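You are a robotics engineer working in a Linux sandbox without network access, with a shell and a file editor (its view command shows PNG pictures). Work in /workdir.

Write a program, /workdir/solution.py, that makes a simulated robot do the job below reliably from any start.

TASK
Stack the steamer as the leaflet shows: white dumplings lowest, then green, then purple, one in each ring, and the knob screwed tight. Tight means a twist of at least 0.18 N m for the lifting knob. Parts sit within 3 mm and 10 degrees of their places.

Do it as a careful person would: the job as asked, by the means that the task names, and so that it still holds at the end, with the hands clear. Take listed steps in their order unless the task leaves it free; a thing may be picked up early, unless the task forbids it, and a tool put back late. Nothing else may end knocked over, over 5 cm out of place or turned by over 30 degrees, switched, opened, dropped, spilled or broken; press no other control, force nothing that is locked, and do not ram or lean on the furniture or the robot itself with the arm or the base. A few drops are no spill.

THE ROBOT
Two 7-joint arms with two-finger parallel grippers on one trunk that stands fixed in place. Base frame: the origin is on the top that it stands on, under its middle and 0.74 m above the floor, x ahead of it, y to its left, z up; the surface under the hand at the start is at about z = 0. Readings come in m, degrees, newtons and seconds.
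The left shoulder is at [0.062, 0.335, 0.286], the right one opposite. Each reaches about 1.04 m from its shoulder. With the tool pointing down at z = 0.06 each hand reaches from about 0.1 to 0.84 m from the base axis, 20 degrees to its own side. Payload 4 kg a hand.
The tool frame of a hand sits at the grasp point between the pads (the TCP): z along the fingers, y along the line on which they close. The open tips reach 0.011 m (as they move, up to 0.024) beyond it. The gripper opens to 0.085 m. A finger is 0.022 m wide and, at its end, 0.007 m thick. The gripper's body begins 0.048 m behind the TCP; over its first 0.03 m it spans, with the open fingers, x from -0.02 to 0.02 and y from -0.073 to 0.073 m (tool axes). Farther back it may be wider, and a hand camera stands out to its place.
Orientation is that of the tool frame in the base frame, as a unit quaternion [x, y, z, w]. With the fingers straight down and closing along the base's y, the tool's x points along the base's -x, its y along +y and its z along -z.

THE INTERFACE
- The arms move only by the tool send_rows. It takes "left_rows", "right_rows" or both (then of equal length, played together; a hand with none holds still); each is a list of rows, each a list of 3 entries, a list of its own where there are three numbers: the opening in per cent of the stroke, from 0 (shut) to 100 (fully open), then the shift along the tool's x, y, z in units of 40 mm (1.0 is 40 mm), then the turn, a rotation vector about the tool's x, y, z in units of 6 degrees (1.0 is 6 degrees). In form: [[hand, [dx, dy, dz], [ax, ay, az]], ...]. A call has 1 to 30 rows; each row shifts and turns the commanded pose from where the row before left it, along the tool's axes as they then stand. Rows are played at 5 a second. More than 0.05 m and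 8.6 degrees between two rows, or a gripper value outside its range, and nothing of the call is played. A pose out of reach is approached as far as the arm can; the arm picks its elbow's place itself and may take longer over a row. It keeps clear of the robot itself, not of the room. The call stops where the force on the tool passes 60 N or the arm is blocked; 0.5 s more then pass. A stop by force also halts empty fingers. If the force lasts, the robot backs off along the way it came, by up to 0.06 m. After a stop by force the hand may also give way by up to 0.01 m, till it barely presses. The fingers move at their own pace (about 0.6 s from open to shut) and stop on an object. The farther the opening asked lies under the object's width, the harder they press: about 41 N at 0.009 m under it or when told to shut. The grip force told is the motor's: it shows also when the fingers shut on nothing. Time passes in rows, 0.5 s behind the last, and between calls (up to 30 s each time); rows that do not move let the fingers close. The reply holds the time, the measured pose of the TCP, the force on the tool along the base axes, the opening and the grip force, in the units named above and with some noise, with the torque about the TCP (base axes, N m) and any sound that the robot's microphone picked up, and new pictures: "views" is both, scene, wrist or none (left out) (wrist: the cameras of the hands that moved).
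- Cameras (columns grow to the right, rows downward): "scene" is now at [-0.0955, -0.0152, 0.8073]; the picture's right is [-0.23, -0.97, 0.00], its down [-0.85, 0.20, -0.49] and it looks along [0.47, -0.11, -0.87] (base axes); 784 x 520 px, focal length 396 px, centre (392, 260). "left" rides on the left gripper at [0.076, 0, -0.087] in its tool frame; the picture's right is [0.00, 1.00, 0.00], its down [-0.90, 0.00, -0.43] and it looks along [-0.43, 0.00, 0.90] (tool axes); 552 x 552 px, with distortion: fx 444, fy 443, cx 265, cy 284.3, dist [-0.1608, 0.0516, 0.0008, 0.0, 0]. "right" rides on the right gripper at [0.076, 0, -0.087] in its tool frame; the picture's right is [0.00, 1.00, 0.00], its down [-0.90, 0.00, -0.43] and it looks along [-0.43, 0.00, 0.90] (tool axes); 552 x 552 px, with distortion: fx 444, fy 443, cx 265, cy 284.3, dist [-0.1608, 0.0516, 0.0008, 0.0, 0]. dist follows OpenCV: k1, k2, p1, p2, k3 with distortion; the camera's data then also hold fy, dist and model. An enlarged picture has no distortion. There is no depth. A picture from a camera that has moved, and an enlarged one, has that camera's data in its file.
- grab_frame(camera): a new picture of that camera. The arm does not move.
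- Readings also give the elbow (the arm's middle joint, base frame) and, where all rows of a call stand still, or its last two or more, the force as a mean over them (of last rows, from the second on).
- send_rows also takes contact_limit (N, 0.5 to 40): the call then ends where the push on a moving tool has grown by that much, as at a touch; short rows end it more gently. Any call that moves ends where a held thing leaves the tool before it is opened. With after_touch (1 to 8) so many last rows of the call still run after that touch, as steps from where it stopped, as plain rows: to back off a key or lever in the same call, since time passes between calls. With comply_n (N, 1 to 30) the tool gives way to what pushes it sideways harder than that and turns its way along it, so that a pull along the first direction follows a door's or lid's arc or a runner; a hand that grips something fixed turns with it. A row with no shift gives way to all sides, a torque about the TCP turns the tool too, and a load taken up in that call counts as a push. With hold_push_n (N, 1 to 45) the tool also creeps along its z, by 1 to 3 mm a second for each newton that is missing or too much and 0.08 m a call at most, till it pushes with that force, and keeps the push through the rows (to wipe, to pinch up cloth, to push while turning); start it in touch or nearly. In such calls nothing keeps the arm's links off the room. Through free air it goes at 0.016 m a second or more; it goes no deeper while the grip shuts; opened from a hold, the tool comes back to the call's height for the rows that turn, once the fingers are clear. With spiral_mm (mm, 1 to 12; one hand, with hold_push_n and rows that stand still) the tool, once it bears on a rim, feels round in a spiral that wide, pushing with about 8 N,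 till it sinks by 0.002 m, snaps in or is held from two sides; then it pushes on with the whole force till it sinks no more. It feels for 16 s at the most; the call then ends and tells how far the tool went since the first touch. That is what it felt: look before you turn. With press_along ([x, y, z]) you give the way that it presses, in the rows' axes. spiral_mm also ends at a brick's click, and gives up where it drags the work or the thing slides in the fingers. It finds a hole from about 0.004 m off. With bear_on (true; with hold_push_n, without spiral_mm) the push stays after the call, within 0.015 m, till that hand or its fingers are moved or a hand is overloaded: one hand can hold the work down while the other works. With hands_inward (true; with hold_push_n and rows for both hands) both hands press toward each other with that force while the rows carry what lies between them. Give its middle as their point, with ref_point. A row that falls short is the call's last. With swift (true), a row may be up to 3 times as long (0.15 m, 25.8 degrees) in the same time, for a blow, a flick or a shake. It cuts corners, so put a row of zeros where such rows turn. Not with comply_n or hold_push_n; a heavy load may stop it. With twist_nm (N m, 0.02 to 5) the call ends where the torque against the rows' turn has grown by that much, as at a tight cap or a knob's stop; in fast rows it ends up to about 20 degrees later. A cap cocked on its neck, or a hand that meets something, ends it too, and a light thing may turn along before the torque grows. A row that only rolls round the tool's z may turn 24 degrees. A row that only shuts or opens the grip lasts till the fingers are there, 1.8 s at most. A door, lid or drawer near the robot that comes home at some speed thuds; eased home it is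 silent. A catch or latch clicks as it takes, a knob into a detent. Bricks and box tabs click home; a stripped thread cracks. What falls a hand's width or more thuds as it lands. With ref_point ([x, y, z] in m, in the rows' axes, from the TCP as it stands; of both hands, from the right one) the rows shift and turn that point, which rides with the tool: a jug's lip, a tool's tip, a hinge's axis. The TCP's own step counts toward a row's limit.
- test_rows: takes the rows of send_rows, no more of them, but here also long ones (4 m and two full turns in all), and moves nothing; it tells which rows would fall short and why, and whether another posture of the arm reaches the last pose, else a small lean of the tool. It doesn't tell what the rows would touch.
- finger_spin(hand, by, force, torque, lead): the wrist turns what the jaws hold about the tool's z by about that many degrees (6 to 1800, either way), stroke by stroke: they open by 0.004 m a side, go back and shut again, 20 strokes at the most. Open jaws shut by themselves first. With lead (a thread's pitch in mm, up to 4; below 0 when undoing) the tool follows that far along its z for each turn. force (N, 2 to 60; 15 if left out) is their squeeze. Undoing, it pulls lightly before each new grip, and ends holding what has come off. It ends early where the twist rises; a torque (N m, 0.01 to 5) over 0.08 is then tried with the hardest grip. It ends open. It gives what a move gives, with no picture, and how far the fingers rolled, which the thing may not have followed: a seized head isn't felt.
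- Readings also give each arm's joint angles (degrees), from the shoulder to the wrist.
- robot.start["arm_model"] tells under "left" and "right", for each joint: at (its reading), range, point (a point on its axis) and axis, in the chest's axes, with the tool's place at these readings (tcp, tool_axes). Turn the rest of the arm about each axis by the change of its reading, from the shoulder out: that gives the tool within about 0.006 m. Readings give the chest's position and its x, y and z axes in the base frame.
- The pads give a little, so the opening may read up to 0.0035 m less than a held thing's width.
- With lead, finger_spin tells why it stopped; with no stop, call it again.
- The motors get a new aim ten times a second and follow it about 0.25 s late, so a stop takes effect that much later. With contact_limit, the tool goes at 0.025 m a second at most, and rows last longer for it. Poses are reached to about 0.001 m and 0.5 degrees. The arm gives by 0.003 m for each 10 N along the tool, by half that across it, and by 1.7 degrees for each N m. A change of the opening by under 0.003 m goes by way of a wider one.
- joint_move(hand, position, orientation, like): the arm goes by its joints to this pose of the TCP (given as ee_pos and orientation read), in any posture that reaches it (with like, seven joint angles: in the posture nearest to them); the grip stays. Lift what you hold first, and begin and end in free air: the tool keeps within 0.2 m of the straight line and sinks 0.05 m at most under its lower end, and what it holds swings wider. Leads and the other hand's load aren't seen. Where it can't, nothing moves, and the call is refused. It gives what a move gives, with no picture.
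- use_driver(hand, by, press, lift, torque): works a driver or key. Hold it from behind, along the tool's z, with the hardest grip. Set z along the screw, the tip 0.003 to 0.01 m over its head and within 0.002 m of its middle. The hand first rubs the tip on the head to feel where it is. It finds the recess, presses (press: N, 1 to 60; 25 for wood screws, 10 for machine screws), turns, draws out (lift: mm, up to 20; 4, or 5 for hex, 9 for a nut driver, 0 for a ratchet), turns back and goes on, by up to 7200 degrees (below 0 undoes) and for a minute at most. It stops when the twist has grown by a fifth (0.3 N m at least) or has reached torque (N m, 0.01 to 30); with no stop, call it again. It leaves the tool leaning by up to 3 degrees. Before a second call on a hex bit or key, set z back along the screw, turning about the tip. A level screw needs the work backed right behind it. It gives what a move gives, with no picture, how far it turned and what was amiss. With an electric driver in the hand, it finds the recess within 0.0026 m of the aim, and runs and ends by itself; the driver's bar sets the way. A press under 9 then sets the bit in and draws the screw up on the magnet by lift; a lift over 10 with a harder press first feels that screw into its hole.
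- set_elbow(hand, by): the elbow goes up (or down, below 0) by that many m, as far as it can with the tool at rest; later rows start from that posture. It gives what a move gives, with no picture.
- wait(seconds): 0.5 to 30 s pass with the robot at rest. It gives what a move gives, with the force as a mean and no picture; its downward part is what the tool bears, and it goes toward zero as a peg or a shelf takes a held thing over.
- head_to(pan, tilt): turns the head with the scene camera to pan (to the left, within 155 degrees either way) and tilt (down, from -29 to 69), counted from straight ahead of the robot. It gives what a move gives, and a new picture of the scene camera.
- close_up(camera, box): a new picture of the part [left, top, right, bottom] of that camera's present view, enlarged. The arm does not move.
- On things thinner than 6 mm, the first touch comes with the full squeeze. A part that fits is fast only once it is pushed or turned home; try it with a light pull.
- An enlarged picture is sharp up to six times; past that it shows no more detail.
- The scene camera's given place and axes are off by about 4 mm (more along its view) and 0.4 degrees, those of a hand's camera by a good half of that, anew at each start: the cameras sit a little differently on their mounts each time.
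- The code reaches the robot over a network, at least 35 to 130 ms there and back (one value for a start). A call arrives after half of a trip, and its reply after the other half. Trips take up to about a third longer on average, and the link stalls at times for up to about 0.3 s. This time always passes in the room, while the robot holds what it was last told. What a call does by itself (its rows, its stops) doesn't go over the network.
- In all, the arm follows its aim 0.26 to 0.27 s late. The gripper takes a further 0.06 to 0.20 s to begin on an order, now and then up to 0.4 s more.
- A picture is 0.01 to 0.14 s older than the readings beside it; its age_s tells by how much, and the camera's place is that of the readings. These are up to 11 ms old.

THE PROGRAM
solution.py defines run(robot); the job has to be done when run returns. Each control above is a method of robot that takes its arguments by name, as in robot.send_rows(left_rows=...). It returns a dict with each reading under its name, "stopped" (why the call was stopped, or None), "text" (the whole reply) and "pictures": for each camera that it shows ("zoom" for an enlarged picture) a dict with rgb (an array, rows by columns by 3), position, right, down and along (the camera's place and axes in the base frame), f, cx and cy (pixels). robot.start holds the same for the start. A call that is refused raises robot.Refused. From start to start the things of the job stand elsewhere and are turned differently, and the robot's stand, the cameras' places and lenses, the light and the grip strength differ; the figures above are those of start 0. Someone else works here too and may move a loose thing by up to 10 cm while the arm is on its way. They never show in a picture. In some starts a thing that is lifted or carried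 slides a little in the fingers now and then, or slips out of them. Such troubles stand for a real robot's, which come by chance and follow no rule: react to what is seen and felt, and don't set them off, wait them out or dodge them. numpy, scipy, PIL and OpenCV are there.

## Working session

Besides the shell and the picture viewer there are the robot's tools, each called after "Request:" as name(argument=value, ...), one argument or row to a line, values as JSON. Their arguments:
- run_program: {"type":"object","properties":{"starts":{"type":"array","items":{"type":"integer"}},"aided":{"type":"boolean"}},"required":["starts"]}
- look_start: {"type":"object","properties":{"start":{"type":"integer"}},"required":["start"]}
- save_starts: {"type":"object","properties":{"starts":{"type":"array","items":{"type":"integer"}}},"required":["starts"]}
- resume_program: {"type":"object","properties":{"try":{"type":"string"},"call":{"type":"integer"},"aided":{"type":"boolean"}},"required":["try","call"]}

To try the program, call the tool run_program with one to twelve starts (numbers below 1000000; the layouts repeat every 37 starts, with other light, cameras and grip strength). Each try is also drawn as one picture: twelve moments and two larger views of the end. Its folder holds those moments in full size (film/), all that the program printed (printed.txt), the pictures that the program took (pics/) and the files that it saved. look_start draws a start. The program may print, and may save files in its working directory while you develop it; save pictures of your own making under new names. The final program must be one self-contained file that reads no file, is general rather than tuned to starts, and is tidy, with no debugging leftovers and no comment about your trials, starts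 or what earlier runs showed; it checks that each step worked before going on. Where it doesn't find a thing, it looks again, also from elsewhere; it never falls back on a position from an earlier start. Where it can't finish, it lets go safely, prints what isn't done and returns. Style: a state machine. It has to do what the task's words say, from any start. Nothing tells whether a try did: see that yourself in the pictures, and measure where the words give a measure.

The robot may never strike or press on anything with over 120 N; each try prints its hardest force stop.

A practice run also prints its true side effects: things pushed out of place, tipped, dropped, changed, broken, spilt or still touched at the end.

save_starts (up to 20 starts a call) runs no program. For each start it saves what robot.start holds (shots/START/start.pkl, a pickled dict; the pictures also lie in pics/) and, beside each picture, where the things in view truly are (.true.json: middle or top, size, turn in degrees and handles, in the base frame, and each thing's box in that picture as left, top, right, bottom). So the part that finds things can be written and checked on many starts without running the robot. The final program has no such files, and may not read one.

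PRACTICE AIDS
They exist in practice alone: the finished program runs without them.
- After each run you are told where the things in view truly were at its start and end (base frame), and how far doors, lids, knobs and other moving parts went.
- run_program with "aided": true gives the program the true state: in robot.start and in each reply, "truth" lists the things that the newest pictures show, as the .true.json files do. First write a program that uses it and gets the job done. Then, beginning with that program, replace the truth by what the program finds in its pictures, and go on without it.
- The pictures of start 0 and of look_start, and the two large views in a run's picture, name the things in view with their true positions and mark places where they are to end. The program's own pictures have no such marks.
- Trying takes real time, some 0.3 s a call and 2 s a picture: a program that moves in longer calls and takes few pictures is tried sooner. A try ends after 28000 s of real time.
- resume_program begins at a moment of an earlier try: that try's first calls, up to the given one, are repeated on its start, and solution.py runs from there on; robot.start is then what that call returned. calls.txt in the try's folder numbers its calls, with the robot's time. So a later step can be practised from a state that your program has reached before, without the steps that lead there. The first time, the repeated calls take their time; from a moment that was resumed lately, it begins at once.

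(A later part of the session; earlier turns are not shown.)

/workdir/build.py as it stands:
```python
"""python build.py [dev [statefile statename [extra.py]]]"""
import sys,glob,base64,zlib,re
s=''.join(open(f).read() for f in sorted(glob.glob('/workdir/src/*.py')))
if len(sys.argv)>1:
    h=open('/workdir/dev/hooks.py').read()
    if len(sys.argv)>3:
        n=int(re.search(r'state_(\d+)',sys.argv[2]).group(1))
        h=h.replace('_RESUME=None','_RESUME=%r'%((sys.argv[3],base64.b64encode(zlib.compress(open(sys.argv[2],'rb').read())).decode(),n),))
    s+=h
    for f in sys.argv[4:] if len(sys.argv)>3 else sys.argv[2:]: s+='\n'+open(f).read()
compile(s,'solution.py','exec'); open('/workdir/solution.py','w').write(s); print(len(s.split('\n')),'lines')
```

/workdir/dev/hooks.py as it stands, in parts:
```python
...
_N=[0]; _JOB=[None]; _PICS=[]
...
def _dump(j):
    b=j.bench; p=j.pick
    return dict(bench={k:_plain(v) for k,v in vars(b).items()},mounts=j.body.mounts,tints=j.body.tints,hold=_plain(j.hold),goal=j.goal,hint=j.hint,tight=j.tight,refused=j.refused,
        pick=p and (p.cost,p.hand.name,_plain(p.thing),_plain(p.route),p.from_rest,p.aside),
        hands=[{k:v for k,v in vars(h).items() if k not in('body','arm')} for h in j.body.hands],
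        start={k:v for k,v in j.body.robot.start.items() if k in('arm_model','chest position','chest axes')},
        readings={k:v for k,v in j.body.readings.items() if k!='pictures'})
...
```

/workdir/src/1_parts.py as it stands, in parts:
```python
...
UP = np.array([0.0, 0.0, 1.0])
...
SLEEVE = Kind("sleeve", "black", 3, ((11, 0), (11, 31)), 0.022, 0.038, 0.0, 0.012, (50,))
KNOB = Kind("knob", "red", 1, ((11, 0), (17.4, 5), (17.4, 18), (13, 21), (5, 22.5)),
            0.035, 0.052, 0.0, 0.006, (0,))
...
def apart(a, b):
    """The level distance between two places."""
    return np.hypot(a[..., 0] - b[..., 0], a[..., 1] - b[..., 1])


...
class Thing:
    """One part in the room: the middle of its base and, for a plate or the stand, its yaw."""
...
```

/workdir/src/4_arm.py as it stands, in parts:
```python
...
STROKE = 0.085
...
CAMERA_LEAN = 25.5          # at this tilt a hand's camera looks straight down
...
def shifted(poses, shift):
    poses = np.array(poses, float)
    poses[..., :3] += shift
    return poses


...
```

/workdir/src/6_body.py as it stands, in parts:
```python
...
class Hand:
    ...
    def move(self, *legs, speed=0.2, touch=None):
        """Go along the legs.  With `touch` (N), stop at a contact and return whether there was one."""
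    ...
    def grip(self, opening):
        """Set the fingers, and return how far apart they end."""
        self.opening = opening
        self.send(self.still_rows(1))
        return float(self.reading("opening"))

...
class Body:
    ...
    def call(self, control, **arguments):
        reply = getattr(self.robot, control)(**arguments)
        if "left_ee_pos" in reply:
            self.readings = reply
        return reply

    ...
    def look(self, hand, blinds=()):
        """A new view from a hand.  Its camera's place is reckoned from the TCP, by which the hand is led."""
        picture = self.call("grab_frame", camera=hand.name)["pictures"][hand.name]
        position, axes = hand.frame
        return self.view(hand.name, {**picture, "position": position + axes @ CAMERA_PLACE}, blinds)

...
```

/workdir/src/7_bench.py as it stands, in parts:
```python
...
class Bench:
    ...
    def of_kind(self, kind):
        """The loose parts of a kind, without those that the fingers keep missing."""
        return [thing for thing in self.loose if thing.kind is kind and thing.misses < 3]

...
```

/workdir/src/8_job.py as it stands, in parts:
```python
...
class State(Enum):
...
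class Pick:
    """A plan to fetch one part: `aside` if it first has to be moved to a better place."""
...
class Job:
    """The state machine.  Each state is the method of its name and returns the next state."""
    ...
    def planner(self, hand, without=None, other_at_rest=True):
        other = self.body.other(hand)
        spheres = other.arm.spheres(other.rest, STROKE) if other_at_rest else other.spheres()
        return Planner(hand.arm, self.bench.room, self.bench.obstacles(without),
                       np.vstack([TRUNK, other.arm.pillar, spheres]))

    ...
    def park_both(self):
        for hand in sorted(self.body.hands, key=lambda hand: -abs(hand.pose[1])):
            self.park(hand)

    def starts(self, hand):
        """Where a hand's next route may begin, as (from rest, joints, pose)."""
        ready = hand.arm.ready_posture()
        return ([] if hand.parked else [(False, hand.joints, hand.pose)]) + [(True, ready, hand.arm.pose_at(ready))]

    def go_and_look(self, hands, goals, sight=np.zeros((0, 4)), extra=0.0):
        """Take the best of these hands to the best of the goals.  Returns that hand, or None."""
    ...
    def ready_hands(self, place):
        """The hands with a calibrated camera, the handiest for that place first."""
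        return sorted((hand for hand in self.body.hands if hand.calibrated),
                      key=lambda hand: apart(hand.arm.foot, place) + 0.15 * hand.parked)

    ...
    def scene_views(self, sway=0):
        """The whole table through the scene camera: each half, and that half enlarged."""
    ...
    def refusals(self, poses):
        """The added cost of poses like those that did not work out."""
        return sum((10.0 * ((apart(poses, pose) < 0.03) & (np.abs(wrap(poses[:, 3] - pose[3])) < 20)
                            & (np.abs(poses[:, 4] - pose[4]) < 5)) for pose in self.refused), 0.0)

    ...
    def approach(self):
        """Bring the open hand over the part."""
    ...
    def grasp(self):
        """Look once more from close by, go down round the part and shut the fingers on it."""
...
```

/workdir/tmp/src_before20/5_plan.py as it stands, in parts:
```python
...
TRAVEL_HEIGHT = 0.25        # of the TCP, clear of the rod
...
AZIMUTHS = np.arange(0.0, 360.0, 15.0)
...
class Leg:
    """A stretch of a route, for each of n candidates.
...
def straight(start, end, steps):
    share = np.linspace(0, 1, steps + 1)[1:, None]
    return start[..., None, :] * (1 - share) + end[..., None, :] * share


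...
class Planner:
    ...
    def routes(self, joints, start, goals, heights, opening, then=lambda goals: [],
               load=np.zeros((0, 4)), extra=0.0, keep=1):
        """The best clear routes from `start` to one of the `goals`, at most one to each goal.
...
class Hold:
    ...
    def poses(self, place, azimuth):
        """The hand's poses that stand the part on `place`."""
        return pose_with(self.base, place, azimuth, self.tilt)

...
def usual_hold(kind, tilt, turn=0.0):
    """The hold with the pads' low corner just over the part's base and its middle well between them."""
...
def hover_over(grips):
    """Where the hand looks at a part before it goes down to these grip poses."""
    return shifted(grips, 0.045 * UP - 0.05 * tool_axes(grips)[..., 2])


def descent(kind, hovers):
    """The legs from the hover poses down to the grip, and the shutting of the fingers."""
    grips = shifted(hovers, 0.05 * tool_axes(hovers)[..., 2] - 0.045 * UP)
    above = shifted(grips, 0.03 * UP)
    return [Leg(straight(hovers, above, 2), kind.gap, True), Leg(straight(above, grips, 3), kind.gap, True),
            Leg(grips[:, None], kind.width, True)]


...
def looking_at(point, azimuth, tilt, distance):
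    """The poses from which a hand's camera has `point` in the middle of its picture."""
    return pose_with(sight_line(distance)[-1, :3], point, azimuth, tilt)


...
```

```bash
cd /workdir; grep -H "finger_spin" runs/0[01]*/printed.txt runs/02[0-4]*/printed.txt | cut -c1-330 | head -30; for r in 016 017 018 019; do echo == $r; cut -c1-170 runs/${r}_start12/printed.txt | head -50; done
```

```text
runs/014_start12/printed.txt:   c 434 finger_spin right [0.3442, -0.0148, 0.2262] F [-0.3, -0.1, -0.3] M [-0.01, 0.0, 0.02] op 0.0 27.5 the grip shut on nothing {'fingers rolled': 220.0, 'strokes': 2} 
runs/016_start12/printed.txt:   c 441 finger_spin right [0.3436, -0.017, 0.2026] F [0.2, 0.2, -0.7] M [0.01, 0.02, 0.01] op 0.0528 0.0  {'fingers rolled': 870.0, 'strokes': 6} 
runs/016_start12/printed.txt:   c 447 finger_spin right [0.3444, -0.0165, 0.2003] F [0.1, -0.1, -0.3] M [-0.02, 0.0, 0.01] op 0.0541 0.0  {'fingers rolled': 790.0, 'strokes': 5} 
runs/016_start12/printed.txt:   c 450 finger_spin right [0.3444, -0.0169, 0.1987] F [0.9, 0.2, 0.9] M [-0.02, -0.04, 0.01] op 0.0534 0.0 the twist at the wrist rose to the torque asked for {'fingers rolled': 484.0, 'strokes': 7} 
== 016
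[ 616.1] #416 choose 
    pick right knob [0.237  0.1922 0.004 ] grip [0. 0.] cost 2.3   cpu 0.3
[ 616.1] #416 approach 
    sight 419 True [0.2352 0.1903 0.004 ] d [-1.8782 -1.8989] ('lifting ', [0.236, 0.19, 0.016], -45.0, 0)
[ 622.4] #419 grasp 
    sight 421 True [0.2354 0.1901 0.004 ] d [ 0.2125 -0.1985] ('lifting ', [0.236, 0.19, 0.016], -45.0, 0)
   c 423 send_rows right [0.2358, 0.19, 0.0332] F [0.5, -0.1, 0.7] M [0.01, 0.0, -0.02] op 0.0518 0.1  {} 
[ 628.7] #424 carry 
hold [-0.0001  0.      0.0292] -0.22918304165708572
    knob 430 [ 0.3442 -0.0152  0.1984] fit 0.83 view 0.63 tcp [ 0.3439 -0.0151  0.2276 44.7731 -0.2991]
   c 431 send_rows right [0.3438, -0.0155, 0.2142] F [-0.2, 0.1, -0.7] M [0.01, 0.03, -0.01] op 0.0357 34.8 stopped in row 4 (right hand): TOUCH {} 
    felt 6.0 off [-0.1229 -0.2059]
    knob 432 [ 0.3443 -0.0157  0.185 ] fit 0.83 view 0.63 tcp [ 0.3438 -0.0155  0.2142 44.7727 -0.3614]
   c 433 send_rows right [0.3432, -0.0163, 0.2069] F [1.2, -1.6, 8.4] M [-0.02, 0.02, 0.03] op 0.0357 34.9  {'the right tool went since the first touch': [-0.0004, -0.000
    roll 0 j7 -40.9 [ 0.3432 -0.0163  0.2069 44.922   0.1243] F [1.2, -1.6, 8.4] M [-0.02, 0.02, 0.03] 0.0357 None [[170.0, -240.0]] 655.1
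6, 8.4]
right_mean force: [0.5, 0.3, 4.29]
right_moment: [-0.02, 0.02, 0.03]
right_opening: 0.0357
right_finger_force: 34.9
right_joint angles: [5.4, 39.9, -70.8, 98.1, 39.9, 71.6, -40.9]
right_elbow: [0.3242, -0.3161, 0.6127]
right joints allow a turn about the tool's z of: [170.0, -240.0]
the right tool went since the first touch: [-0.0004, -0.0003, 0.0]
chest position: [-0.0001, 0.0001, 0.2857]
chest axes: [[1.0, 0.0, 0.0001], [0.0, 1.0, 0.0], [-0.0001, 0.0, 1.0]]
head pan, tilt: [22.0, 62.0]
    knob 435 [ 0.344  -0.0157  0.1786] fit 0.83 view 1.00 tcp [ 0.3432 -0.0162  0.2069 45.0282  0.0181]
    knob 436 [ 0.3441 -0.0154  0.179 ] fit 0.81 view 1.00 tcp [ 0.3432 -0.0162  0.2069 45.0282  0.0181]
   c 441 finger_spin right [0.3436, -0.017, 0.2026] F [0.2, 0.2, -0.7] M [0.01, 0.02, 0.01] op 0.0528 0.0  {'fingers rolled': 870.0, 'strokes': 6} 
    knob 442 [ 0.3437 -0.0153  0.1749] fit 0.82 view 1.00 tcp [   0.3436   -0.017     0.2026 -105.2059   -0.2733]
   c 447 finger_spin right [0.3444, -0.0165, 0.2003] F [0.1, -0.1, -0.3] M [-0.02, 0.0, 0.01] op 0.0541 0.0  {'fingers rolled': 790.0, 'strokes': 5} 
    knob 448 [ 0.3438 -0.0159  0.1737] fit 0.81 view 1.00 tcp [   0.3444   -0.0165    0.2003 -174.727    -0.0369]
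   c 450 finger_spin right [0.3444, -0.0169, 0.1987] F [0.9, 0.2, 0.9] M [-0.02, -0.04, 0.01] op 0.0534 0.0 the twist at the wrist rose to the torque asked for {'fingers 
    knob 451 [ 0.3437 -0.0159  0.1723] fit 0.83 view 1.00 tcp [  0.3444  -0.0169   0.1987 -79.7037   0.6606]
    roll -60 j7 -64.7 [  0.3436  -0.0159   0.1994 -19.452    0.0387] F [-0.1, 0.9, 0.0] M [-0.03, 0.01, 0.02] 0.0485 None [[170.0, -310.0]] 877.7
grip 0.0357 [-0.02 -0.02  0.01]
    roll 4 j7 -68.3 [  0.3437  -0.0159   0.1994 -23.5407  -0.1542] F [-0.9, 0.3, 3.7] M [-0.02, 0.05, 0.09] 0.0357 None [[170.0, -310.0]] 880.5
    roll 4 j7 -71.9 [  0.3435  -0.0159   0.1993 -27.5443  -0.1113] F [1.2, 1.8, 1.4] M [-0.09, -0.01, 0.13] 0.0351 None [[160.0, -320.0]] 881.5
    roll 4 j7 -75.4 [  0.3435  -0.0158   0.1993 -31.3241  -0.0485] F [0.0, 1.1, -0.8] M [-0.05, 0.06, 0.13] 0.0351 None [[160.0, -320.0]] 882.5
    roll 4 j7 -79.0 [  0.3435  -0.0158   0.1994 -35.3845  -0.0743] F [1.1, 0.3, -0.5] M [0.03, 0.04, 0.12] 0.0348 None [[160.0, -320.0]] 883.5
    roll 4 j7 -82.8 [  0.3435  -0.0157   0.1994 -39.6235  -0.069 ] F [-2.0, -1.5, 1.4] M [0.05, -0.02, -0.09] 0.034 None [[150.0, -330.0]] 884.5
    roll 4 j7 -86.2 [  0.3436  -0.0157   0.1994 -43.4325  -0.1065] F [0.8, -0.7, -0.8] M [-0.03, 0.02, 0.2] 0.0338 None [[150.0, -330.0]] 885.5
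    roll 4 j7 -89.6 [  0.3436  -0.0157   0.1994 -47.1799  -0.1051] F [-0.6, -0.8, 2.6] M [0.02, -0.01, 0.15] 0.0338 None [[140.0, -340.0]] 886.5
    roll 4 j7 -93.3 [  0.3436  -0.0157   0.1994 -51.3357  -0.1033] F [-0.3, -0.5, 2.2] M [0.02, 0.03, 0.14] 0.0338 None [[140.0, -340.0]] 887.5
    roll 4 j7 -96.7 [  0.3436  -0.0156   0.1994 -55.0261  -0.1016] F [1.1, 0.4, 1.7] M [-0.01, 0.01, 0.23] 0.0338 None [[140.0, -340.0]] 888.5
    roll 4 j7 -100.4 [  0.3437  -0.0156   0.1994 -59.0776  -0.1562] F [1.6, -0.1, 0.7] M [-0.04, 0.05, 0.3] 0.0329 None [[130.0, -350.0]] 889.5
    roll 4 j7 -103.9 [  0.3437  -0.0156   0.1994 -63.0274  -0.0976] F [1.0, -0.3, -0.9] M [0.0, -0.02, 0.38] 0.0329 None [[130.0, -350.0]] 890.5
{'right_ft_force': [0.4, 1.0, 0.4], 'right_mean force': [0.26, -0.09, 0.52], 'right_moment': [-0.25, 0.12, 0.17], 'right_finger_force': 28.2}
{'right_ft_force': [1.8, 1.3, -0.4], 'right_mean force': [0.34, -0.08, 0.76], 'right_moment': [-0.04, 0.01, 0.04], 'right_finger_force': 28.0}
== 017
    roll -100 {} az 36.4 F [-0.4, 0.8, -0.6] M [0.01, 0.02, 0.0] 0.0485  [] [('steamer s', -86.0, 0.093), ('steaming ', 4.0, 0.132), ('spacer sl', 59.0, 0.156), ('lifting
grip 0.0345 [ 0.1   0.08 -0.02] [('steamer s', -86.0, 0.093), ('steaming ', 4.0, 0.132), ('spacer sl', 59.0, 0.156), ('lifting k', 7.0, 0.184)]
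    roll 24 {'twist_nm': 0.1} az 30.1 F [0.7, -0.6, -0.1] M [-0.06, -0.02, -0.09] 0.0337 stopped in row 5 (right hand): the torque grew by the amount [] [('steamer s', -8
       regrip 0.0337 [-0.02  0.   -0.03] [('lifting k', 5.0, 0.184)]
    roll 24 {'twist_nm': 0.15} az 19.6 F [-0.1, -0.3, 0.8] M [-0.12, -0.09, -0.04] 0.0337 stopped in row 6 (right hand): the torque grew by the amount [] [('steamer s', -
       regrip 0.0336 [-0.05  0.    0.  ] [('lifting k', -5.0, 0.184)]
    roll 24 {'twist_nm': 0.2} az 11.6 F [-0.2, 0.2, 0.8] M [-0.02, -0.08, -0.06] 0.0336 stopped in row 5 (right hand): the torque grew by the amount [] [('steamer s', -86
       regrip 0.0338 [-0.04 -0.03  0.02] [('lifting k', -12.0, 0.184)]
    roll 24 {'twist_nm': 0.25} az 4.6 F [0.9, -1.1, 0.5] M [0.36, 0.19, -0.23] 0.0331 stopped in row 5 (right hand): the torque grew by the amount [] [('steamer s', -86.0
       regrip 0.0332 [-0.01 -0.08 -0.06] [('lifting k', -19.0, 0.184)]
    roll 24 {'twist_nm': 0.25} az -1.9 F [-1.5, 0.1, 1.5] M [-0.31, -0.2, 0.06] 0.0332 stopped in row 5 (right hand): the torque grew by the amount [] [('steamer s', -86.
       regrip 0.033 [-0.45 -0.11  0.03] [('lifting k', -25.0, 0.184)]
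    roll 24 {'twist_nm': 0.3} az -3.0 F [1.3, -1.0, 0.1] M [0.33, 0.08, -0.32] 0.033 stopped in row 3 (right hand): the torque grew by the amount [] [('steamer s', -86.0,
       regrip 0.0332 [ 0.22  0.12 -0.15] [('lifting k', -26.0, 0.184)]
    roll 24 {'twist_nm': 0.3} az -14.0 F [-0.9, -1.7, 3.2] M [0.02, 0.11, -0.37] 0.0332 stopped in row 7 (right hand): the torque grew by the amount [] [('steamer s', -86
       regrip 0.033 [-0.01 -0.03  0.  ] [('lifting k', -36.0, 0.184)]
    roll 24 {'twist_nm': 0.4} az -15.9 F [0.7, 2.1, 0.1] M [-0.2, 0.08, -0.36] 0.033 stopped in row 3 (right hand): the torque grew by the amount [] [('steamer s', -86.0,
       regrip 0.0332 [-0.04 -0.03  0.01] [('lifting k', -38.0, 0.184)]
    roll 24 {'twist_nm': 0.4} az -16.3 F [0.7, 1.1, 0.7] M [-0.27, 0.15, -0.33] 0.0332 stopped in row 3 (right hand): the torque grew by the amount [] [('steamer s', -86.
       regrip 0.0332 [-0.11  0.    0.  ] [('lifting k', -39.0, 0.184)]
    roll 24 {'twist_nm': 0.5} az -17.9 F [-0.9, 0.0, 3.2] M [0.24, 0.02, -0.38] 0.0332 stopped in row 3 (right hand): the torque grew by the amount [] [('steamer s', -86.
       regrip 0.0329 [ 0.11 -0.19  0.16] [('lifting k', -40.0, 0.184)]
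    roll 24 {'twist_nm': 0.6} az -27.1 F [-1.1, 0.5, -0.1] M [0.06, -0.05, -0.41] 0.0329 stopped in row 7 (right hand): the torque grew by the amount [] [('steamer s', -8
       regrip 0.033 [-0.36 -0.13  0.06] [('lifting k', -49.0, 0.184)]
    roll 24 {'twist_nm': 0.8} az -50.1 F [0.7, -2.5, -1.5] M [-0.05, -0.26, 0.13] 0.0335  [] [('steamer s', -100.0, 0.093), ('steaming ', -11.0, 0.132), ('spacer sl', 44.
       regrip 0.0336 [-0.04  0.07  0.15] [('lifting k', -71.0, 0.184)]
    roll 24 {'twist_nm': 1.0} az -73.3 F [-1.6, -0.6, 1.1] M [-0.12, -0.55, 0.36] 0.0336  [] [('steamer s', -117.0, 0.093), ('steaming ', -28.0, 0.132), ('spacer sl', 27.
       regrip 0.0335 [0.06 0.04 0.2 ] [('lifting k', -93.0, 0.184)]
                                                                                                                                                                          
END stacked 18 clock 950.4 
== 018
    roll -100 {} az 36.6 F [0.5, 0.5, -0.3] M [0.01, -0.04, -0.01] 0.0483 0.0  [] 
grip 0.034 [ 0.01 -0.02 -0.03] [-86.0, 8.0]
    roll 4 {} az 32.0 F [1.1, 1.8, 1.1] M [0.03, -0.01, -0.03] 0.0338 10.4  [] [-86.0, 8.0]
    roll 4 {} az 28.1 F [2.2, 0.1, 0.9] M [0.03, 0.03, 0.01] 0.0333 9.2  [] [-86.0, 5.0]
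    roll 4 {} az 24.2 F [0.4, 0.4, 0.1] M [-0.01, -0.04, 0.03] 0.0333 9.9  [] [-86.0, 1.0]
    roll 4 {} az 20.3 F [1.2, 1.9, -2.1] M [0.01, 0.01, 0.02] 0.0333 9.3  [] [-86.0, -3.0]
    roll 4 {} az 16.4 F [1.0, 0.5, -2.7] M [-0.01, -0.04, 0.08] 0.0333 8.9  [] [-86.0, -6.0]
    roll 4 {} az 12.2 F [-2.8, -1.1, -3.4] M [0.02, 0.13, 0.1] 0.0333 9.4  [] [-87.0, -10.0]
    roll 4 {} az 8.1 F [1.0, 2.0, -4.6] M [-0.01, 0.0, 0.08] 0.0333 9.2  [] [-89.0, -14.0]
    roll 4 {} az 4.4 F [1.6, -2.0, -2.5] M [-0.02, -0.04, 0.11] 0.0333 9.2  [] [-91.0, -18.0]
    roll 4 {} az 0.1 F [-0.7, 2.4, -2.6] M [0.06, 0.04, 0.04] 0.0333 9.6  [] [-94.0, -22.0]
    roll 4 {} az -4.0 F [2.1, 1.9, -1.9] M [-0.1, -0.07, 0.02] 0.0333 8.9  [] [-98.0, -26.0]
    roll 4 {} az -7.6 F [2.1, -2.0, -0.2] M [0.0, -0.03, 0.07] 0.0333 9.6  [] [-100.0, -30.0]
    roll 4 {} az -11.7 F [-0.1, -2.2, -2.8] M [0.05, -0.02, 0.11] 0.0333 9.8  [] [-102.0, -34.0]
    roll 4 {} az -15.5 F [-0.8, 0.6, -3.3] M [-0.05, 0.09, 0.07] 0.0333 9.5  [] [-105.0, -37.0]
    roll 4 {} az -19.8 F [1.6, -0.8, -3.2] M [-0.01, -0.03, 0.14] 0.0333 9.2  [] [-108.0, -41.0]
    roll 4 {} az -23.7 F [-1.1, -2.6, -0.4] M [-0.07, 0.02, 0.01] 0.0333 9.5  [] [-112.0, -45.0]
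    roll 4 {} az -27.5 F [-1.5, 1.9, -0.6] M [0.09, -0.01, 0.0] 0.0333 9.6  [] [-115.0, -49.0]
    roll 4 {} az -31.8 F [1.9, 0.5, -3.4] M [0.04, -0.06, 0.05] 0.0333 9.3  [] [-120.0, -53.0]
    roll 4 {} az -35.7 F [0.2, -2.3, -2.9] M [0.02, -0.07, 0.02] 0.0337 9.5  [] [-123.0, -57.0]
    roll 4 {} az -39.5 F [-1.3, 0.2, -3.0] M [0.03, -0.03, 0.08] 0.0337 9.2  [] [-126.0, -61.0]
    roll 4 {} az -44.0 F [2.8, -0.9, -3.1] M [-0.08, -0.03, 0.05] 0.0337 9.7  [] [-131.0, -65.0]
[-0.09, -0.02, -0.01]
[0.01, -0.05, -0.01]
[0.01, -0.07, 0.0]
[-0.02, -0.1, 0.05]
                                                                                                                                                                          
END stacked 18 clock 901.5 
== 019
    roll -100 {} az 36.2 z 0.1982 F [0.4, 0.4, -0.3] M [0.02, -0.05, -0.01] 0.0483 0.0  [] 
grip 0.0344 [-0.01 -0.02 -0.01] [-86.0, 7.0]
    roll 5 {'hold_push_n': 22, 'bear_on': True} az 31.5 z 0.1975 F [-2.9, -3.6, 18.3] M [-0.03, -0.03, 0.05] 0.0333 35.4  [] [-86.0, 8.0]
    roll 5 {'hold_push_n': 22, 'bear_on': True} az 26.5 z 0.1974 F [-2.8, -4.4, 21.0] M [-0.07, -0.02, 0.09] 0.0334 34.8  [] [-86.0, 3.0]
    roll 5 {'hold_push_n': 22, 'bear_on': True} az 21.4 z 0.1974 F [-1.6, -4.5, 21.0] M [-0.11, -0.02, 0.13] 0.0334 35.1  [] [-86.0, -2.0]
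    roll 5 {'hold_push_n': 22, 'bear_on': True} az 16.2 z 0.1974 F [-1.9, -4.5, 21.7] M [-0.08, 0.0, 0.11] 0.0334 35.0  [] [-86.0, -7.0]
    roll 5 {'hold_push_n': 22, 'bear_on': True} az 11.1 z 0.1973 F [-1.7, -5.3, 21.2] M [-0.07, 0.02, 0.17] 0.0334 34.9  [] [-86.0, -12.0]
    roll 5 {'hold_push_n': 22, 'bear_on': True} az 6.4 z 0.1972 F [-2.3, -4.9, 22.2] M [-0.12, -0.06, 0.21] 0.0334 35.2  [] [-86.0, -16.0]
    roll 5 {'hold_push_n': 22, 'bear_on': True} az 1.6 z 0.1971 F [-1.7, -6.9, 21.2] M [-0.04, 0.02, 0.23] 0.0334 35.2  [] [-86.0, -21.0]
    roll 5 {'hold_push_n': 22, 'bear_on': True} az -3.2 z 0.1970 F [-2.5, -6.0, 21.9] M [-0.09, 0.1, 0.2] 0.0334 35.0  [] [-86.0, -26.0]
    roll 5 {'hold_push_n': 22, 'bear_on': True} az -8.3 z 0.1968 F [-2.2, -5.6, 19.8] M [-0.24, 0.19, 0.44] 0.0334 35.1  [] [-86.0, -30.0]
    roll 5 {'hold_push_n': 22, 'bear_on': True} az -13.3 z 0.1966 F [-1.8, -6.5, 21.3] M [-0.2, 0.12, 0.4] 0.0334 34.9  [] [-86.0, -35.0]
    roll 5 {'hold_push_n': 22, 'bear_on': True} az -17.8 z 0.1965 F [-0.9, -6.1, 19.3] M [-0.17, 0.17, 0.52] 0.0334 35.0  [] [-86.0, -39.0]
    roll 5 {'hold_push_n': 22, 'bear_on': True} az -22.8 z 0.1962 F [-4.0, -7.5, 22.6] M [-0.13, 0.02, 0.58] 0.0334 34.6  [] [-86.0, -44.0]
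    roll 5 {'hold_push_n': 22, 'bear_on': True} az -27.8 z 0.1962 F [-2.3, -6.9, 22.4] M [-0.2, 0.22, 0.66] 0.0334 35.0  [] [-86.0, -48.0]
    roll 5 {'hold_push_n': 22, 'bear_on': True} az -32.5 z 0.1960 F [-4.1, -6.6, 21.4] M [-0.16, 0.14, 0.81] 0.0334 35.2  [] [-86.0, -53.0]
    roll 5 {'hold_push_n': 22, 'bear_on': True} az -37.8 z 0.1935 F [-2.6, -5.1, 16.7] M [-0.13, 0.06, 0.53] 0.0342 34.4  [] [-86.0, -53.0]
    roll 5 {'hold_push_n': 22, 'bear_on': True} az -43.1 z 0.1907 F [-2.4, -5.4, 15.6] M [-0.1, 0.04, 0.47] 0.0355 35.4  [] [-86.0, -53.0]
    roll 5 {'hold_push_n': 22, 'bear_on': True} az -48.6 z 0.1874 F [-3.0, -5.9, 16.4] M [-0.08, 0.06, 0.32] 0.0353 34.9  [] [-86.0, -54.0]
    roll 5 {'hold_push_n': 22, 'bear_on': True} az -53.4 z 0.1849 F [-3.4, -5.6, 17.0] M [-0.02, 0.02, 0.24] 0.0353 34.8  [] [-86.0, -54.0]
[-0.06, 0.09, 0.02]
[-0.05, 0.06, -0.01]
[-0.04, 0.09, 0.03]
[-0.02, 0.05, 0.02]
                                                                                                                                                                          
END stacked 18 clock 901.0 
```

```bash
cd /workdir && cat > tmp/x_drop.py <<'EOF'
def _test(self):
    bench=self.bench
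    for h in self.body.hands: h.calibrated=True
    todo=[(SLEEVE,90,0.05),(KNOB,80,0.07),(SLEEVE,0,0.12),(SLEEVE,15,0.1)]+[(k,t,z) for k,(t,z) in zip(DUMPLINGS*4,((0,.12),(90,.06),(60,.08),(110,.08),(75,.06),(10,.15),(45,.1),(95,.1),(30,.12),(110,.1),(85,.05),(20,.2)))]
    done=[]
    for kind,turn,z in todo:
      for _try in range(3):
        try:
            picks=[]
            for thing in [t for t in bench.of_kind(kind) if all(apart(t.at,d)>0.05 for d in done)]:
                for hand in self.ready_hands(thing.at)[:1]:
                    for from_rest,joints,pose in self.starts(hand):
                        grips=usual_hold(kind,-35).poses(thing.at,AZIMUTHS)
                        def then(h):
                            L=descent(kind,h); g=L[-1].poses[:,0]; up=shifted(g,z*UP); t=up.copy(); t[:,4]+=turn
                            return L+[Leg(straight(g,up,2),kind.width,True),Leg(straight(up,t,5),kind.width,True)]
                        for route in self.planner(hand,without=thing).routes(joints,pose,hover_over(grips),(0.0,TRAVEL_HEIGHT),kind.gap,then,extra=self.refusals(grips)):
                            route.legs=route.legs[:-2]; picks.append(Pick(route.cost+2.5*from_rest,hand,thing,route,from_rest,True))
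                if picks and min(p.cost for p in picks)<5: break
            if not picks: print('NO WAY',kind.name,turn); break
            self.pick=min(picks,key=lambda p:p.cost); hand=self.hand
            if self.approach() is not State.GRASP or self.grasp() is not State.CARRY: continue
            at=self.pick.thing.at; up=shifted(hand.pose,z*UP); t=up.copy(); t[4]+=turn
            hand.move(up,t); hand.grip(STROKE); self.hold=None; self.body.call('wait',seconds=2)
            hand.move(shifted(up,0.05*UP)*[1,1,1,1,0])
            for tilt,dist in ((CAMERA_LEAN,0.25),(-20,0.2)):
                if self.go_and_look([hand],looking_at(at,AZIMUTHS,tilt,dist)):
                    self.body.look(hand)
                    p=self.body.call('close_up',camera=hand.name,box=[115,134,415,434]) if tilt>0 else None
                    if p:
                        T=sorted([t for t in p['truth'] if kind.name.split()[0] in t['name']],key=lambda t:apart(np.array(t['centre']),at))[:1]
                        print('DROP',_N[0],kind.name,turn,z,at,T)
            if T: done.append(np.array(T[0]['centre'])); bench.loose.append(Thing(kind,np.array([*T[0]['centre'][:2],0.0]),misses=9))
            break
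        except (Slipped,Hindered,self.body.robot.Refused) as e: print('TROUBLE',repr(e)); self.hold=None; self.park_both()
    self.park_both(); self.scene_views(); _pk.dump(_dump(self),open(f'state_{_N[0]:04d}.pkl','wb'))
    return None
Job.choose=_test
EOF
python build.py dev tmp/x_drop.py
```

```text
2442 lines
```

Request:
run_program(
  starts=[12,9,4],
  aided=true,
)

```text
start 12: the program ran to its end; ended at 329 s after 229 calls; force stops 0; side effects: none; picture: runs/028_start12/film.png
truly, at the start (base frame, m): steamer stand middle [0.344, -0.016, 0.093], turned -85.0 degrees; steaming plate middle [0.466, 0.362, 0.013], turned -70.0 degrees; white dumpling middle [0.178, -0.147, 0.015], turned -92.0 degrees; white dumpling middle [0.411, -0.145, 0.019], turned -120.0 degrees; white dumpling middle [0.522, -0.445, 0.015], turned -126.0 degrees; white dumpling middle [0.612, -0.299, 0.015], turned 94.0 degrees; spacer sleeve middle [0.479, 0.018, 0.016], turned -175.0 degrees; steaming plate middle [0.466, 0.196, 0.013], turned -35.0 degrees; green dumpling middle [0.175, 0.011, 0.015], turned 162.0 degrees; green dumpling middle [0.522, -0.076, 0.015], turned 38.0 degrees; green dumpling middle [0.218, -0.4, 0.015], turned 139.0 degrees; green dumpling middle [0.534, -0.016, 0.015], turned -92.0 degrees; spacer sleeve middle [0.143, -0.055, 0.016], turned -155.0 degrees; steaming plate middle [0.3, 0.362, 0.013], turned -90.0 degrees; purple dumpling middle [0.486, -0.303, 0.019], turned 21.0 degrees; purple dumpling middle [0.326, -0.144, 0.019], turned 29.0 degrees
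truly, at the end (base frame, m): steamer stand middle [0.344, -0.016, 0.093], turned -85.0 degrees; steaming plate middle [0.466, 0.362, 0.013], turned -70.0 degrees; white dumpling middle [0.178, -0.147, 0.015], turned -92.0 degrees; white dumpling middle [0.411, -0.145, 0.019], turned -120.0 degrees; white dumpling middle [0.535, -0.396, 0.015], turned -152.0 degrees; white dumpling middle [0.587, -0.29, 0.015], turned 101.0 degrees; spacer sleeve middle [0.569, 0.026, 0.01], turned 0.0 degrees; steaming plate middle [0.466, 0.196, 0.013], turned -35.0 degrees; green dumpling middle [0.187, 0.003, 0.015], turned -54.0 degrees; green dumpling middle [0.529, -0.084, 0.015], turned -71.0 degrees; green dumpling middle [0.218, -0.4, 0.015], turned 139.0 degrees; green dumpling middle [0.521, -0.02, 0.015], turned 140.0 degrees; spacer sleeve middle [0.143, -0.055, 0.016], turned -155.0 degrees; steaming plate middle [0.3, 0.362, 0.013], turned -90.0 degrees; purple dumpling middle [0.486, -0.303, 0.019], turned 21.0 degrees; purple dumpling middle [0.326, -0.144, 0.019], turned 29.0 degrees
                                                                                                                                                                                                                                                                                                                                                                                                                                                                                                                                                                                                                                                                                                                                                                                                                                                                                                                                                                                                                                                                                                                                                                                                                                                                                                                                            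                                                                                                                                                                                                                                                                                                                                                                                                                                                                                                                                                                                                                                                                                                                                                                                                                                                                                                                                                                                                                                                                                                                                                                                                                            
END stacked 0 clock 328.4

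start 9: the program ran to its end; ended at 386 s after 269 calls; force stops 0; side effects: none; picture: runs/028_start9/film.png
truly, at the start (base frame, m): steamer stand middle [0.364, 0.146, 0.093], turned 8.0 degrees; steaming plate middle [0.466, 0.512, 0.013], turned -70.0 degrees; white dumpling middle [0.558, -0.229, 0.015], turned 161.0 degrees; white dumpling middle [0.411, -0.181, 0.019], turned -59.0 degrees; white dumpling middle [0.52, 0.169, 0.015], turned -5.0 degrees; white dumpling middle [0.467, -0.29, 0.015], turned 41.0 degrees; spacer sleeve middle [0.228, 0.387, 0.02], turned 73.0 degrees; steaming plate middle [0.466, 0.346, 0.013], turned -35.0 degrees; green dumpling middle [0.261, -0.172, 0.019], turned -143.0 degrees; green dumpling middle [0.201, -0.02, 0.015], turned 103.0 degrees; green dumpling middle [0.556, -0.108, 0.015], turned 66.0 degrees; green dumpling middle [0.394, -0.088, 0.019], turned -10.0 degrees; spacer sleeve middle [0.157, 0.369, 0.016], turned -32.0 degrees; steaming plate middle [0.3, 0.512, 0.013], turned -90.0 degrees; purple dumpling middle [0.494, 0.105, 0.015], turned -13.0 degrees; purple dumpling middle [0.373, -0.306, 0.015], turned -84.0 degrees
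truly, at the end (base frame, m): steamer stand middle [0.364, 0.146, 0.093], turned 8.0 degrees; steaming plate middle [0.466, 0.512, 0.013], turned -70.0 degrees; white dumpling middle [0.558, -0.229, 0.015], turned 161.0 degrees; white dumpling middle [0.409, -0.177, 0.019], turned -60.0 degrees; white dumpling middle [0.517, 0.154, 0.016], turned -32.0 degrees; white dumpling middle [0.501, -0.295, 0.015], turned 51.0 degrees; spacer sleeve middle [0.247, 0.334, 0.02], turned 87.0 degrees; steaming plate middle [0.466, 0.346, 0.013], turned -35.0 degrees; green dumpling middle [0.261, -0.172, 0.019], turned -143.0 degrees; green dumpling middle [0.201, -0.02, 0.015], turned 103.0 degrees; green dumpling middle [0.61, -0.152, 0.015], turned 58.0 degrees; green dumpling middle [0.406, -0.089, 0.019], turned 173.0 degrees; spacer sleeve middle [0.157, 0.369, 0.016], turned -32.0 degrees; steaming plate middle [0.3, 0.512, 0.013], turned -90.0 degrees; purple dumpling middle [0.494, 0.105, 0.015], turned -13.0 degrees; purple dumpling middle [0.385, -0.309, 0.015], turned -73.0 degrees
                                                                                                                                                                                                                                                                                                                                                                                                                                                                                                                                                                                                                                                                                                                                                                                                                                                                                                                                                                                                                                                                                                                                                                                                                                                                                                                                                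                                                                                                                                                                                                                                                                                                                                                                                                                                                                                                                                                                                                                                                                                                                                                                                                                                                                                                                                                                                                                                                                                                                                                                                                                        
END stacked 0 clock 385.9

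start 4: the program ran to its end; ended at 409 s after 290 calls; force stops 0; side effects: none; picture: runs/028_start4/film.png
truly, at the start (base frame, m): steamer stand middle [0.353, 0.139, 0.093], turned 89.0 degrees; steaming plate middle [0.416, 0.512, 0.013], turned -70.0 degrees; white dumpling middle [0.323, -0.25, 0.015], turned -29.0 degrees; white dumpling middle [0.14, -0.083, 0.015], turned -175.0 degrees; white dumpling middle [0.415, -0.011, 0.019], turned -178.0 degrees; white dumpling middle [0.404, -0.287, 0.015], turned -125.0 degrees; spacer sleeve middle [0.094, 0.164, 0.016], turned 177.0 degrees; steaming plate middle [0.416, 0.346, 0.013], turned -35.0 degrees; green dumpling middle [0.212, 0.21, 0.015], turned 109.0 degrees; green dumpling middle [0.234, -0.272, 0.015], turned 93.0 degrees; green dumpling middle [0.507, -0.101, 0.015], turned 138.0 degrees; green dumpling middle [0.184, 0.126, 0.015], turned -172.0 degrees; spacer sleeve middle [0.485, 0.1, 0.016], turned -18.0 degrees; steaming plate middle [0.25, 0.512, 0.013], turned -90.0 degrees; purple dumpling middle [0.091, -0.18, 0.015], turned 74.0 degrees; purple dumpling middle [0.415, -0.174, 0.019], turned 150.0 degrees
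truly, at the end (base frame, m): steamer stand middle [0.353, 0.139, 0.093], turned 89.0 degrees; steaming plate middle [0.416, 0.512, 0.013], turned -70.0 degrees; white dumpling middle [0.325, -0.25, 0.015], turned -26.0 degrees; white dumpling middle [0.156, -0.09, 0.02], turned 164.0 degrees; white dumpling middle [0.426, -0.019, 0.019], turned -99.0 degrees; white dumpling middle [0.415, -0.307, 0.015], turned -131.0 degrees; spacer sleeve middle [0.094, 0.164, 0.016], turned 177.0 degrees; steaming plate middle [0.416, 0.346, 0.013], turned -35.0 degrees; green dumpling middle [0.212, 0.21, 0.015], turned 109.0 degrees; green dumpling middle [0.234, -0.272, 0.015], turned 93.0 degrees; green dumpling middle [0.51, -0.103, 0.015], turned -64.0 degrees; green dumpling middle [0.184, 0.126, 0.015], turned -172.0 degrees; spacer sleeve middle [0.487, 0.052, 0.01], turned 16.0 degrees; steaming plate middle [0.25, 0.512, 0.013], turned -90.0 degrees; purple dumpling middle [0.134, -0.163, 0.015], turned -135.0 degrees; purple dumpling middle [0.415, -0.174, 0.019], turned 150.0 degrees
                                                                                                                                                                                                                                                                                                                                                                                                                                                                                                                                                                                                                                                                                                                                                                                                                                                                                                                                                                                                                                                                                                                                                                                                                                                                                                                                              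                                                                                                                                                                                                                                                                                                                                                                                                                                                                                                                                                                                                                                                                                                                                                                                                                                                                                                                                                                                                                                                                                           
END stacked 0 clock 409.0 stopped in row 3 (right hand): the arm was blocked (upper arm on something outside); the commanded pose is now the measured one
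```

```bash
cd /workdir; for s in 12 9 4; do echo == $s; grep -E "DROP|TROUBLE|NO WAY|Error|Traceback" runs/028_start$s/printed.txt | sed "s/'name': '[a-z ]*', //; s/'size': [^]]*\], //" | cut -c1-220; done
```

```text
== 12
DROP 50 sleeve 90 0.05 [0.4795 0.0182 0.    ] [{'centre': [0.569, 0.026, 0.01], 'yaw': 0.0, 'tilt': 90, 'foot_top_z': [-0.004, 0.025]}]
NO WAY knob 80
DROP 70 sleeve 0 0.12 [0.1717 0.1575 0.    ] [{'centre': [0.143, -0.055, 0.016], 'yaw': -155.0, 'tilt': 0, 'foot_top_z': [0.0, 0.031]}]
NO WAY sleeve 15
DROP 93 white dumpling 0 0.12 [ 0.6123 -0.302   0.    ] [{'centre': [0.587, -0.29, 0.015], 'yaw': 101.0, 'tilt': 0, 'foot_top_z': [0.0, 0.03]}]
DROP 118 green dumpling 90 0.06 [ 0.5238 -0.078   0.    ] [{'centre': [0.529, -0.084, 0.015], 'yaw': -71.0, 'tilt': 143, 'foot_top_z': [-0.012, 0.041]}]
DROP 137 purple dumpling 60 0.08 [ 0.4056 -0.2789  0.004 ] [{'centre': [0.486, -0.303, 0.019], 'yaw': 21.0, 'tilt': 0, 'foot_top_z': [0.004, 0.034]}]
NO WAY white dumpling 110
DROP 156 green dumpling 75 0.06 [ 0.5355 -0.0188  0.    ] [{'centre': [0.521, -0.02, 0.015], 'yaw': 140.0, 'tilt': 143, 'foot_top_z': [-0.012, 0.041]}]
DROP 176 purple dumpling 10 0.15 [ 0.1801 -0.2433  0.    ] [{'centre': [0.326, -0.144, 0.019], 'yaw': 29.0, 'tilt': 0, 'foot_top_z': [0.004, 0.034]}]
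DROP 200 white dumpling 45 0.1 [ 0.522  -0.4426  0.    ] [{'centre': [0.535, -0.396, 0.015], 'yaw': -152.0, 'tilt': 0, 'foot_top_z': [0.0, 0.03]}]
DROP 219 green dumpling 95 0.1 [0.1711 0.0113 0.    ] [{'centre': [0.187, 0.003, 0.015], 'yaw': -54.0, 'tilt': 143, 'foot_top_z': [-0.013, 0.042]}]
NO WAY purple dumpling 30
NO WAY white dumpling 110
NO WAY green dumpling 85
NO WAY purple dumpling 20
== 9
NO WAY sleeve 90
NO WAY knob 80
DROP 52 sleeve 0 0.12 [0.2218 0.1743 0.    ] [{'centre': [0.157, 0.369, 0.016], 'yaw': -32.0, 'tilt': 0, 'foot_top_z': [0.0, 0.031]}]
DROP 74 sleeve 15 0.1 [0.2285 0.3875 0.004 ] [{'centre': [0.25, 0.393, 0.02], 'yaw': 87.0, 'tilt': 0, 'foot_top_z': [0.004, 0.035]}]
DROP 100 white dumpling 0 0.12 [ 0.4106 -0.1783  0.004 ] [{'centre': [0.409, -0.177, 0.019], 'yaw': -60.0, 'tilt': 0, 'foot_top_z': [0.004, 0.034]}]
TROUBLE Slipped()
DROP 135 green dumpling 90 0.06 [ 0.5606 -0.1109  0.    ] [{'centre': [0.61, -0.152, 0.015], 'yaw': 58.0, 'tilt': 0, 'foot_top_z': [0.0, 0.03]}]
NO WAY purple dumpling 60
DROP 168 white dumpling 110 0.08 [0.5206 0.1701 0.    ] [{'centre': [0.517, 0.154, 0.016], 'yaw': -32.0, 'tilt': 122, 'foot_top_z': [-0.015, 0.048]}]
DROP 190 green dumpling 75 0.06 [ 0.3945 -0.0858  0.004 ] [{'centre': [0.406, -0.089, 0.019], 'yaw': 173.0, 'tilt': 143, 'foot_top_z': [-0.01, 0.047]}]
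DROP 214 purple dumpling 10 0.15 [ 0.3738 -0.303   0.    ] [{'centre': [0.385, -0.309, 0.015], 'yaw': -73.0, 'tilt': 0, 'foot_top_z': [0.0, 0.03]}]
DROP 235 white dumpling 45 0.1 [ 0.4685 -0.289   0.    ] [{'centre': [0.501, -0.295, 0.015], 'yaw': 51.0, 'tilt': 0, 'foot_top_z': [0.0, 0.03]}]
NO WAY green dumpling 95
DROP 254 purple dumpling 30 0.12 [ 0.3049 -0.2577  0.    ] [{'centre': [0.385, -0.309, 0.015], 'yaw': -73.0, 'tilt': 0, 'foot_top_z': [0.0, 0.03]}]
NO WAY white dumpling 110
NO WAY green dumpling 85
NO WAY purple dumpling 20
== 4
DROP 53 sleeve 90 0.05 [0.4849 0.0982 0.    ] [{'centre': [0.487, 0.052, 0.01], 'yaw': 16.0, 'tilt': 90, 'foot_top_z': [-0.004, 0.025]}]
NO WAY knob 80
DROP 79 sleeve 0 0.12 [0.1268 0.2075 0.    ] [{'centre': [0.094, 0.164, 0.016], 'yaw': 177.0, 'tilt': 0, 'foot_top_z': [0.0, 0.031]}]
NO WAY sleeve 15
DROP 104 white dumpling 0 0.12 [ 0.4046 -0.2883  0.    ] [{'centre': [0.415, -0.307, 0.015], 'yaw': -131.0, 'tilt': 0, 'foot_top_z': [0.0, 0.03]}]
DROP 123 green dumpling 90 0.06 [ 0.508  -0.1032  0.    ] [{'centre': [0.51, -0.103, 0.015], 'yaw': -64.0, 'tilt': 143, 'foot_top_z': [-0.013, 0.042]}]
DROP 143 purple dumpling 60 0.08 [ 0.413  -0.0973  0.004 ] [{'centre': [0.415, -0.174, 0.019], 'yaw': 150.0, 'tilt': 0, 'foot_top_z': [0.004, 0.034]}]
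DROP 162 white dumpling 110 0.08 [ 0.4168 -0.0144  0.004 ] [{'centre': [0.427, -0.019, 0.019], 'yaw': -99.0, 'tilt': 143, 'foot_top_z': [-0.009, 0.046]}]
NO WAY green dumpling 75
TROUBLE Hindered('stopped in row 5 (right hand): the arm was blocked (upper arm on something outside); the commanded pose is now the measured one')
NO WAY sleeve 90
NO WAY knob 80
NO WAY sleeve 0
NO WAY sleeve 15
DROP 214 white dumpling 0 0.12 [ 0.3245 -0.2503  0.    ] [{'centre': [0.325, -0.25, 0.015], 'yaw': -26.0, 'tilt': 0, 'foot_top_z': [0.0, 0.03]}]
NO WAY green dumpling 90
NO WAY purple dumpling 60
NO WAY white dumpling 110
NO WAY green dumpling 75
DROP 238 purple dumpling 10 0.15 [ 0.2013 -0.1707  0.004 ] [{'centre': [0.134, -0.163, 0.015], 'yaw': -135.0, 'tilt': 0, 'foot_top_z': [0.0, 0.03]}]
DROP 258 white dumpling 45 0.1 [ 0.1413 -0.0846  0.    ] [{'centre': [0.156, -0.09, 0.02], 'yaw': 164.0, 'tilt': 38, 'foot_top_z': [-0.007, 0.047]}]
NO WAY green dumpling 95
DROP 280 purple dumpling 30 0.12 [ 0.2055 -0.1572  0.004 ] [{'centre': [0.134, -0.163, 0.015], 'yaw': -135.0, 'tilt': 0, 'foot_top_z': [0.0, 0.03]}]
NO WAY white dumpling 110
NO WAY green dumpling 85
NO WAY purple dumpling 20
```

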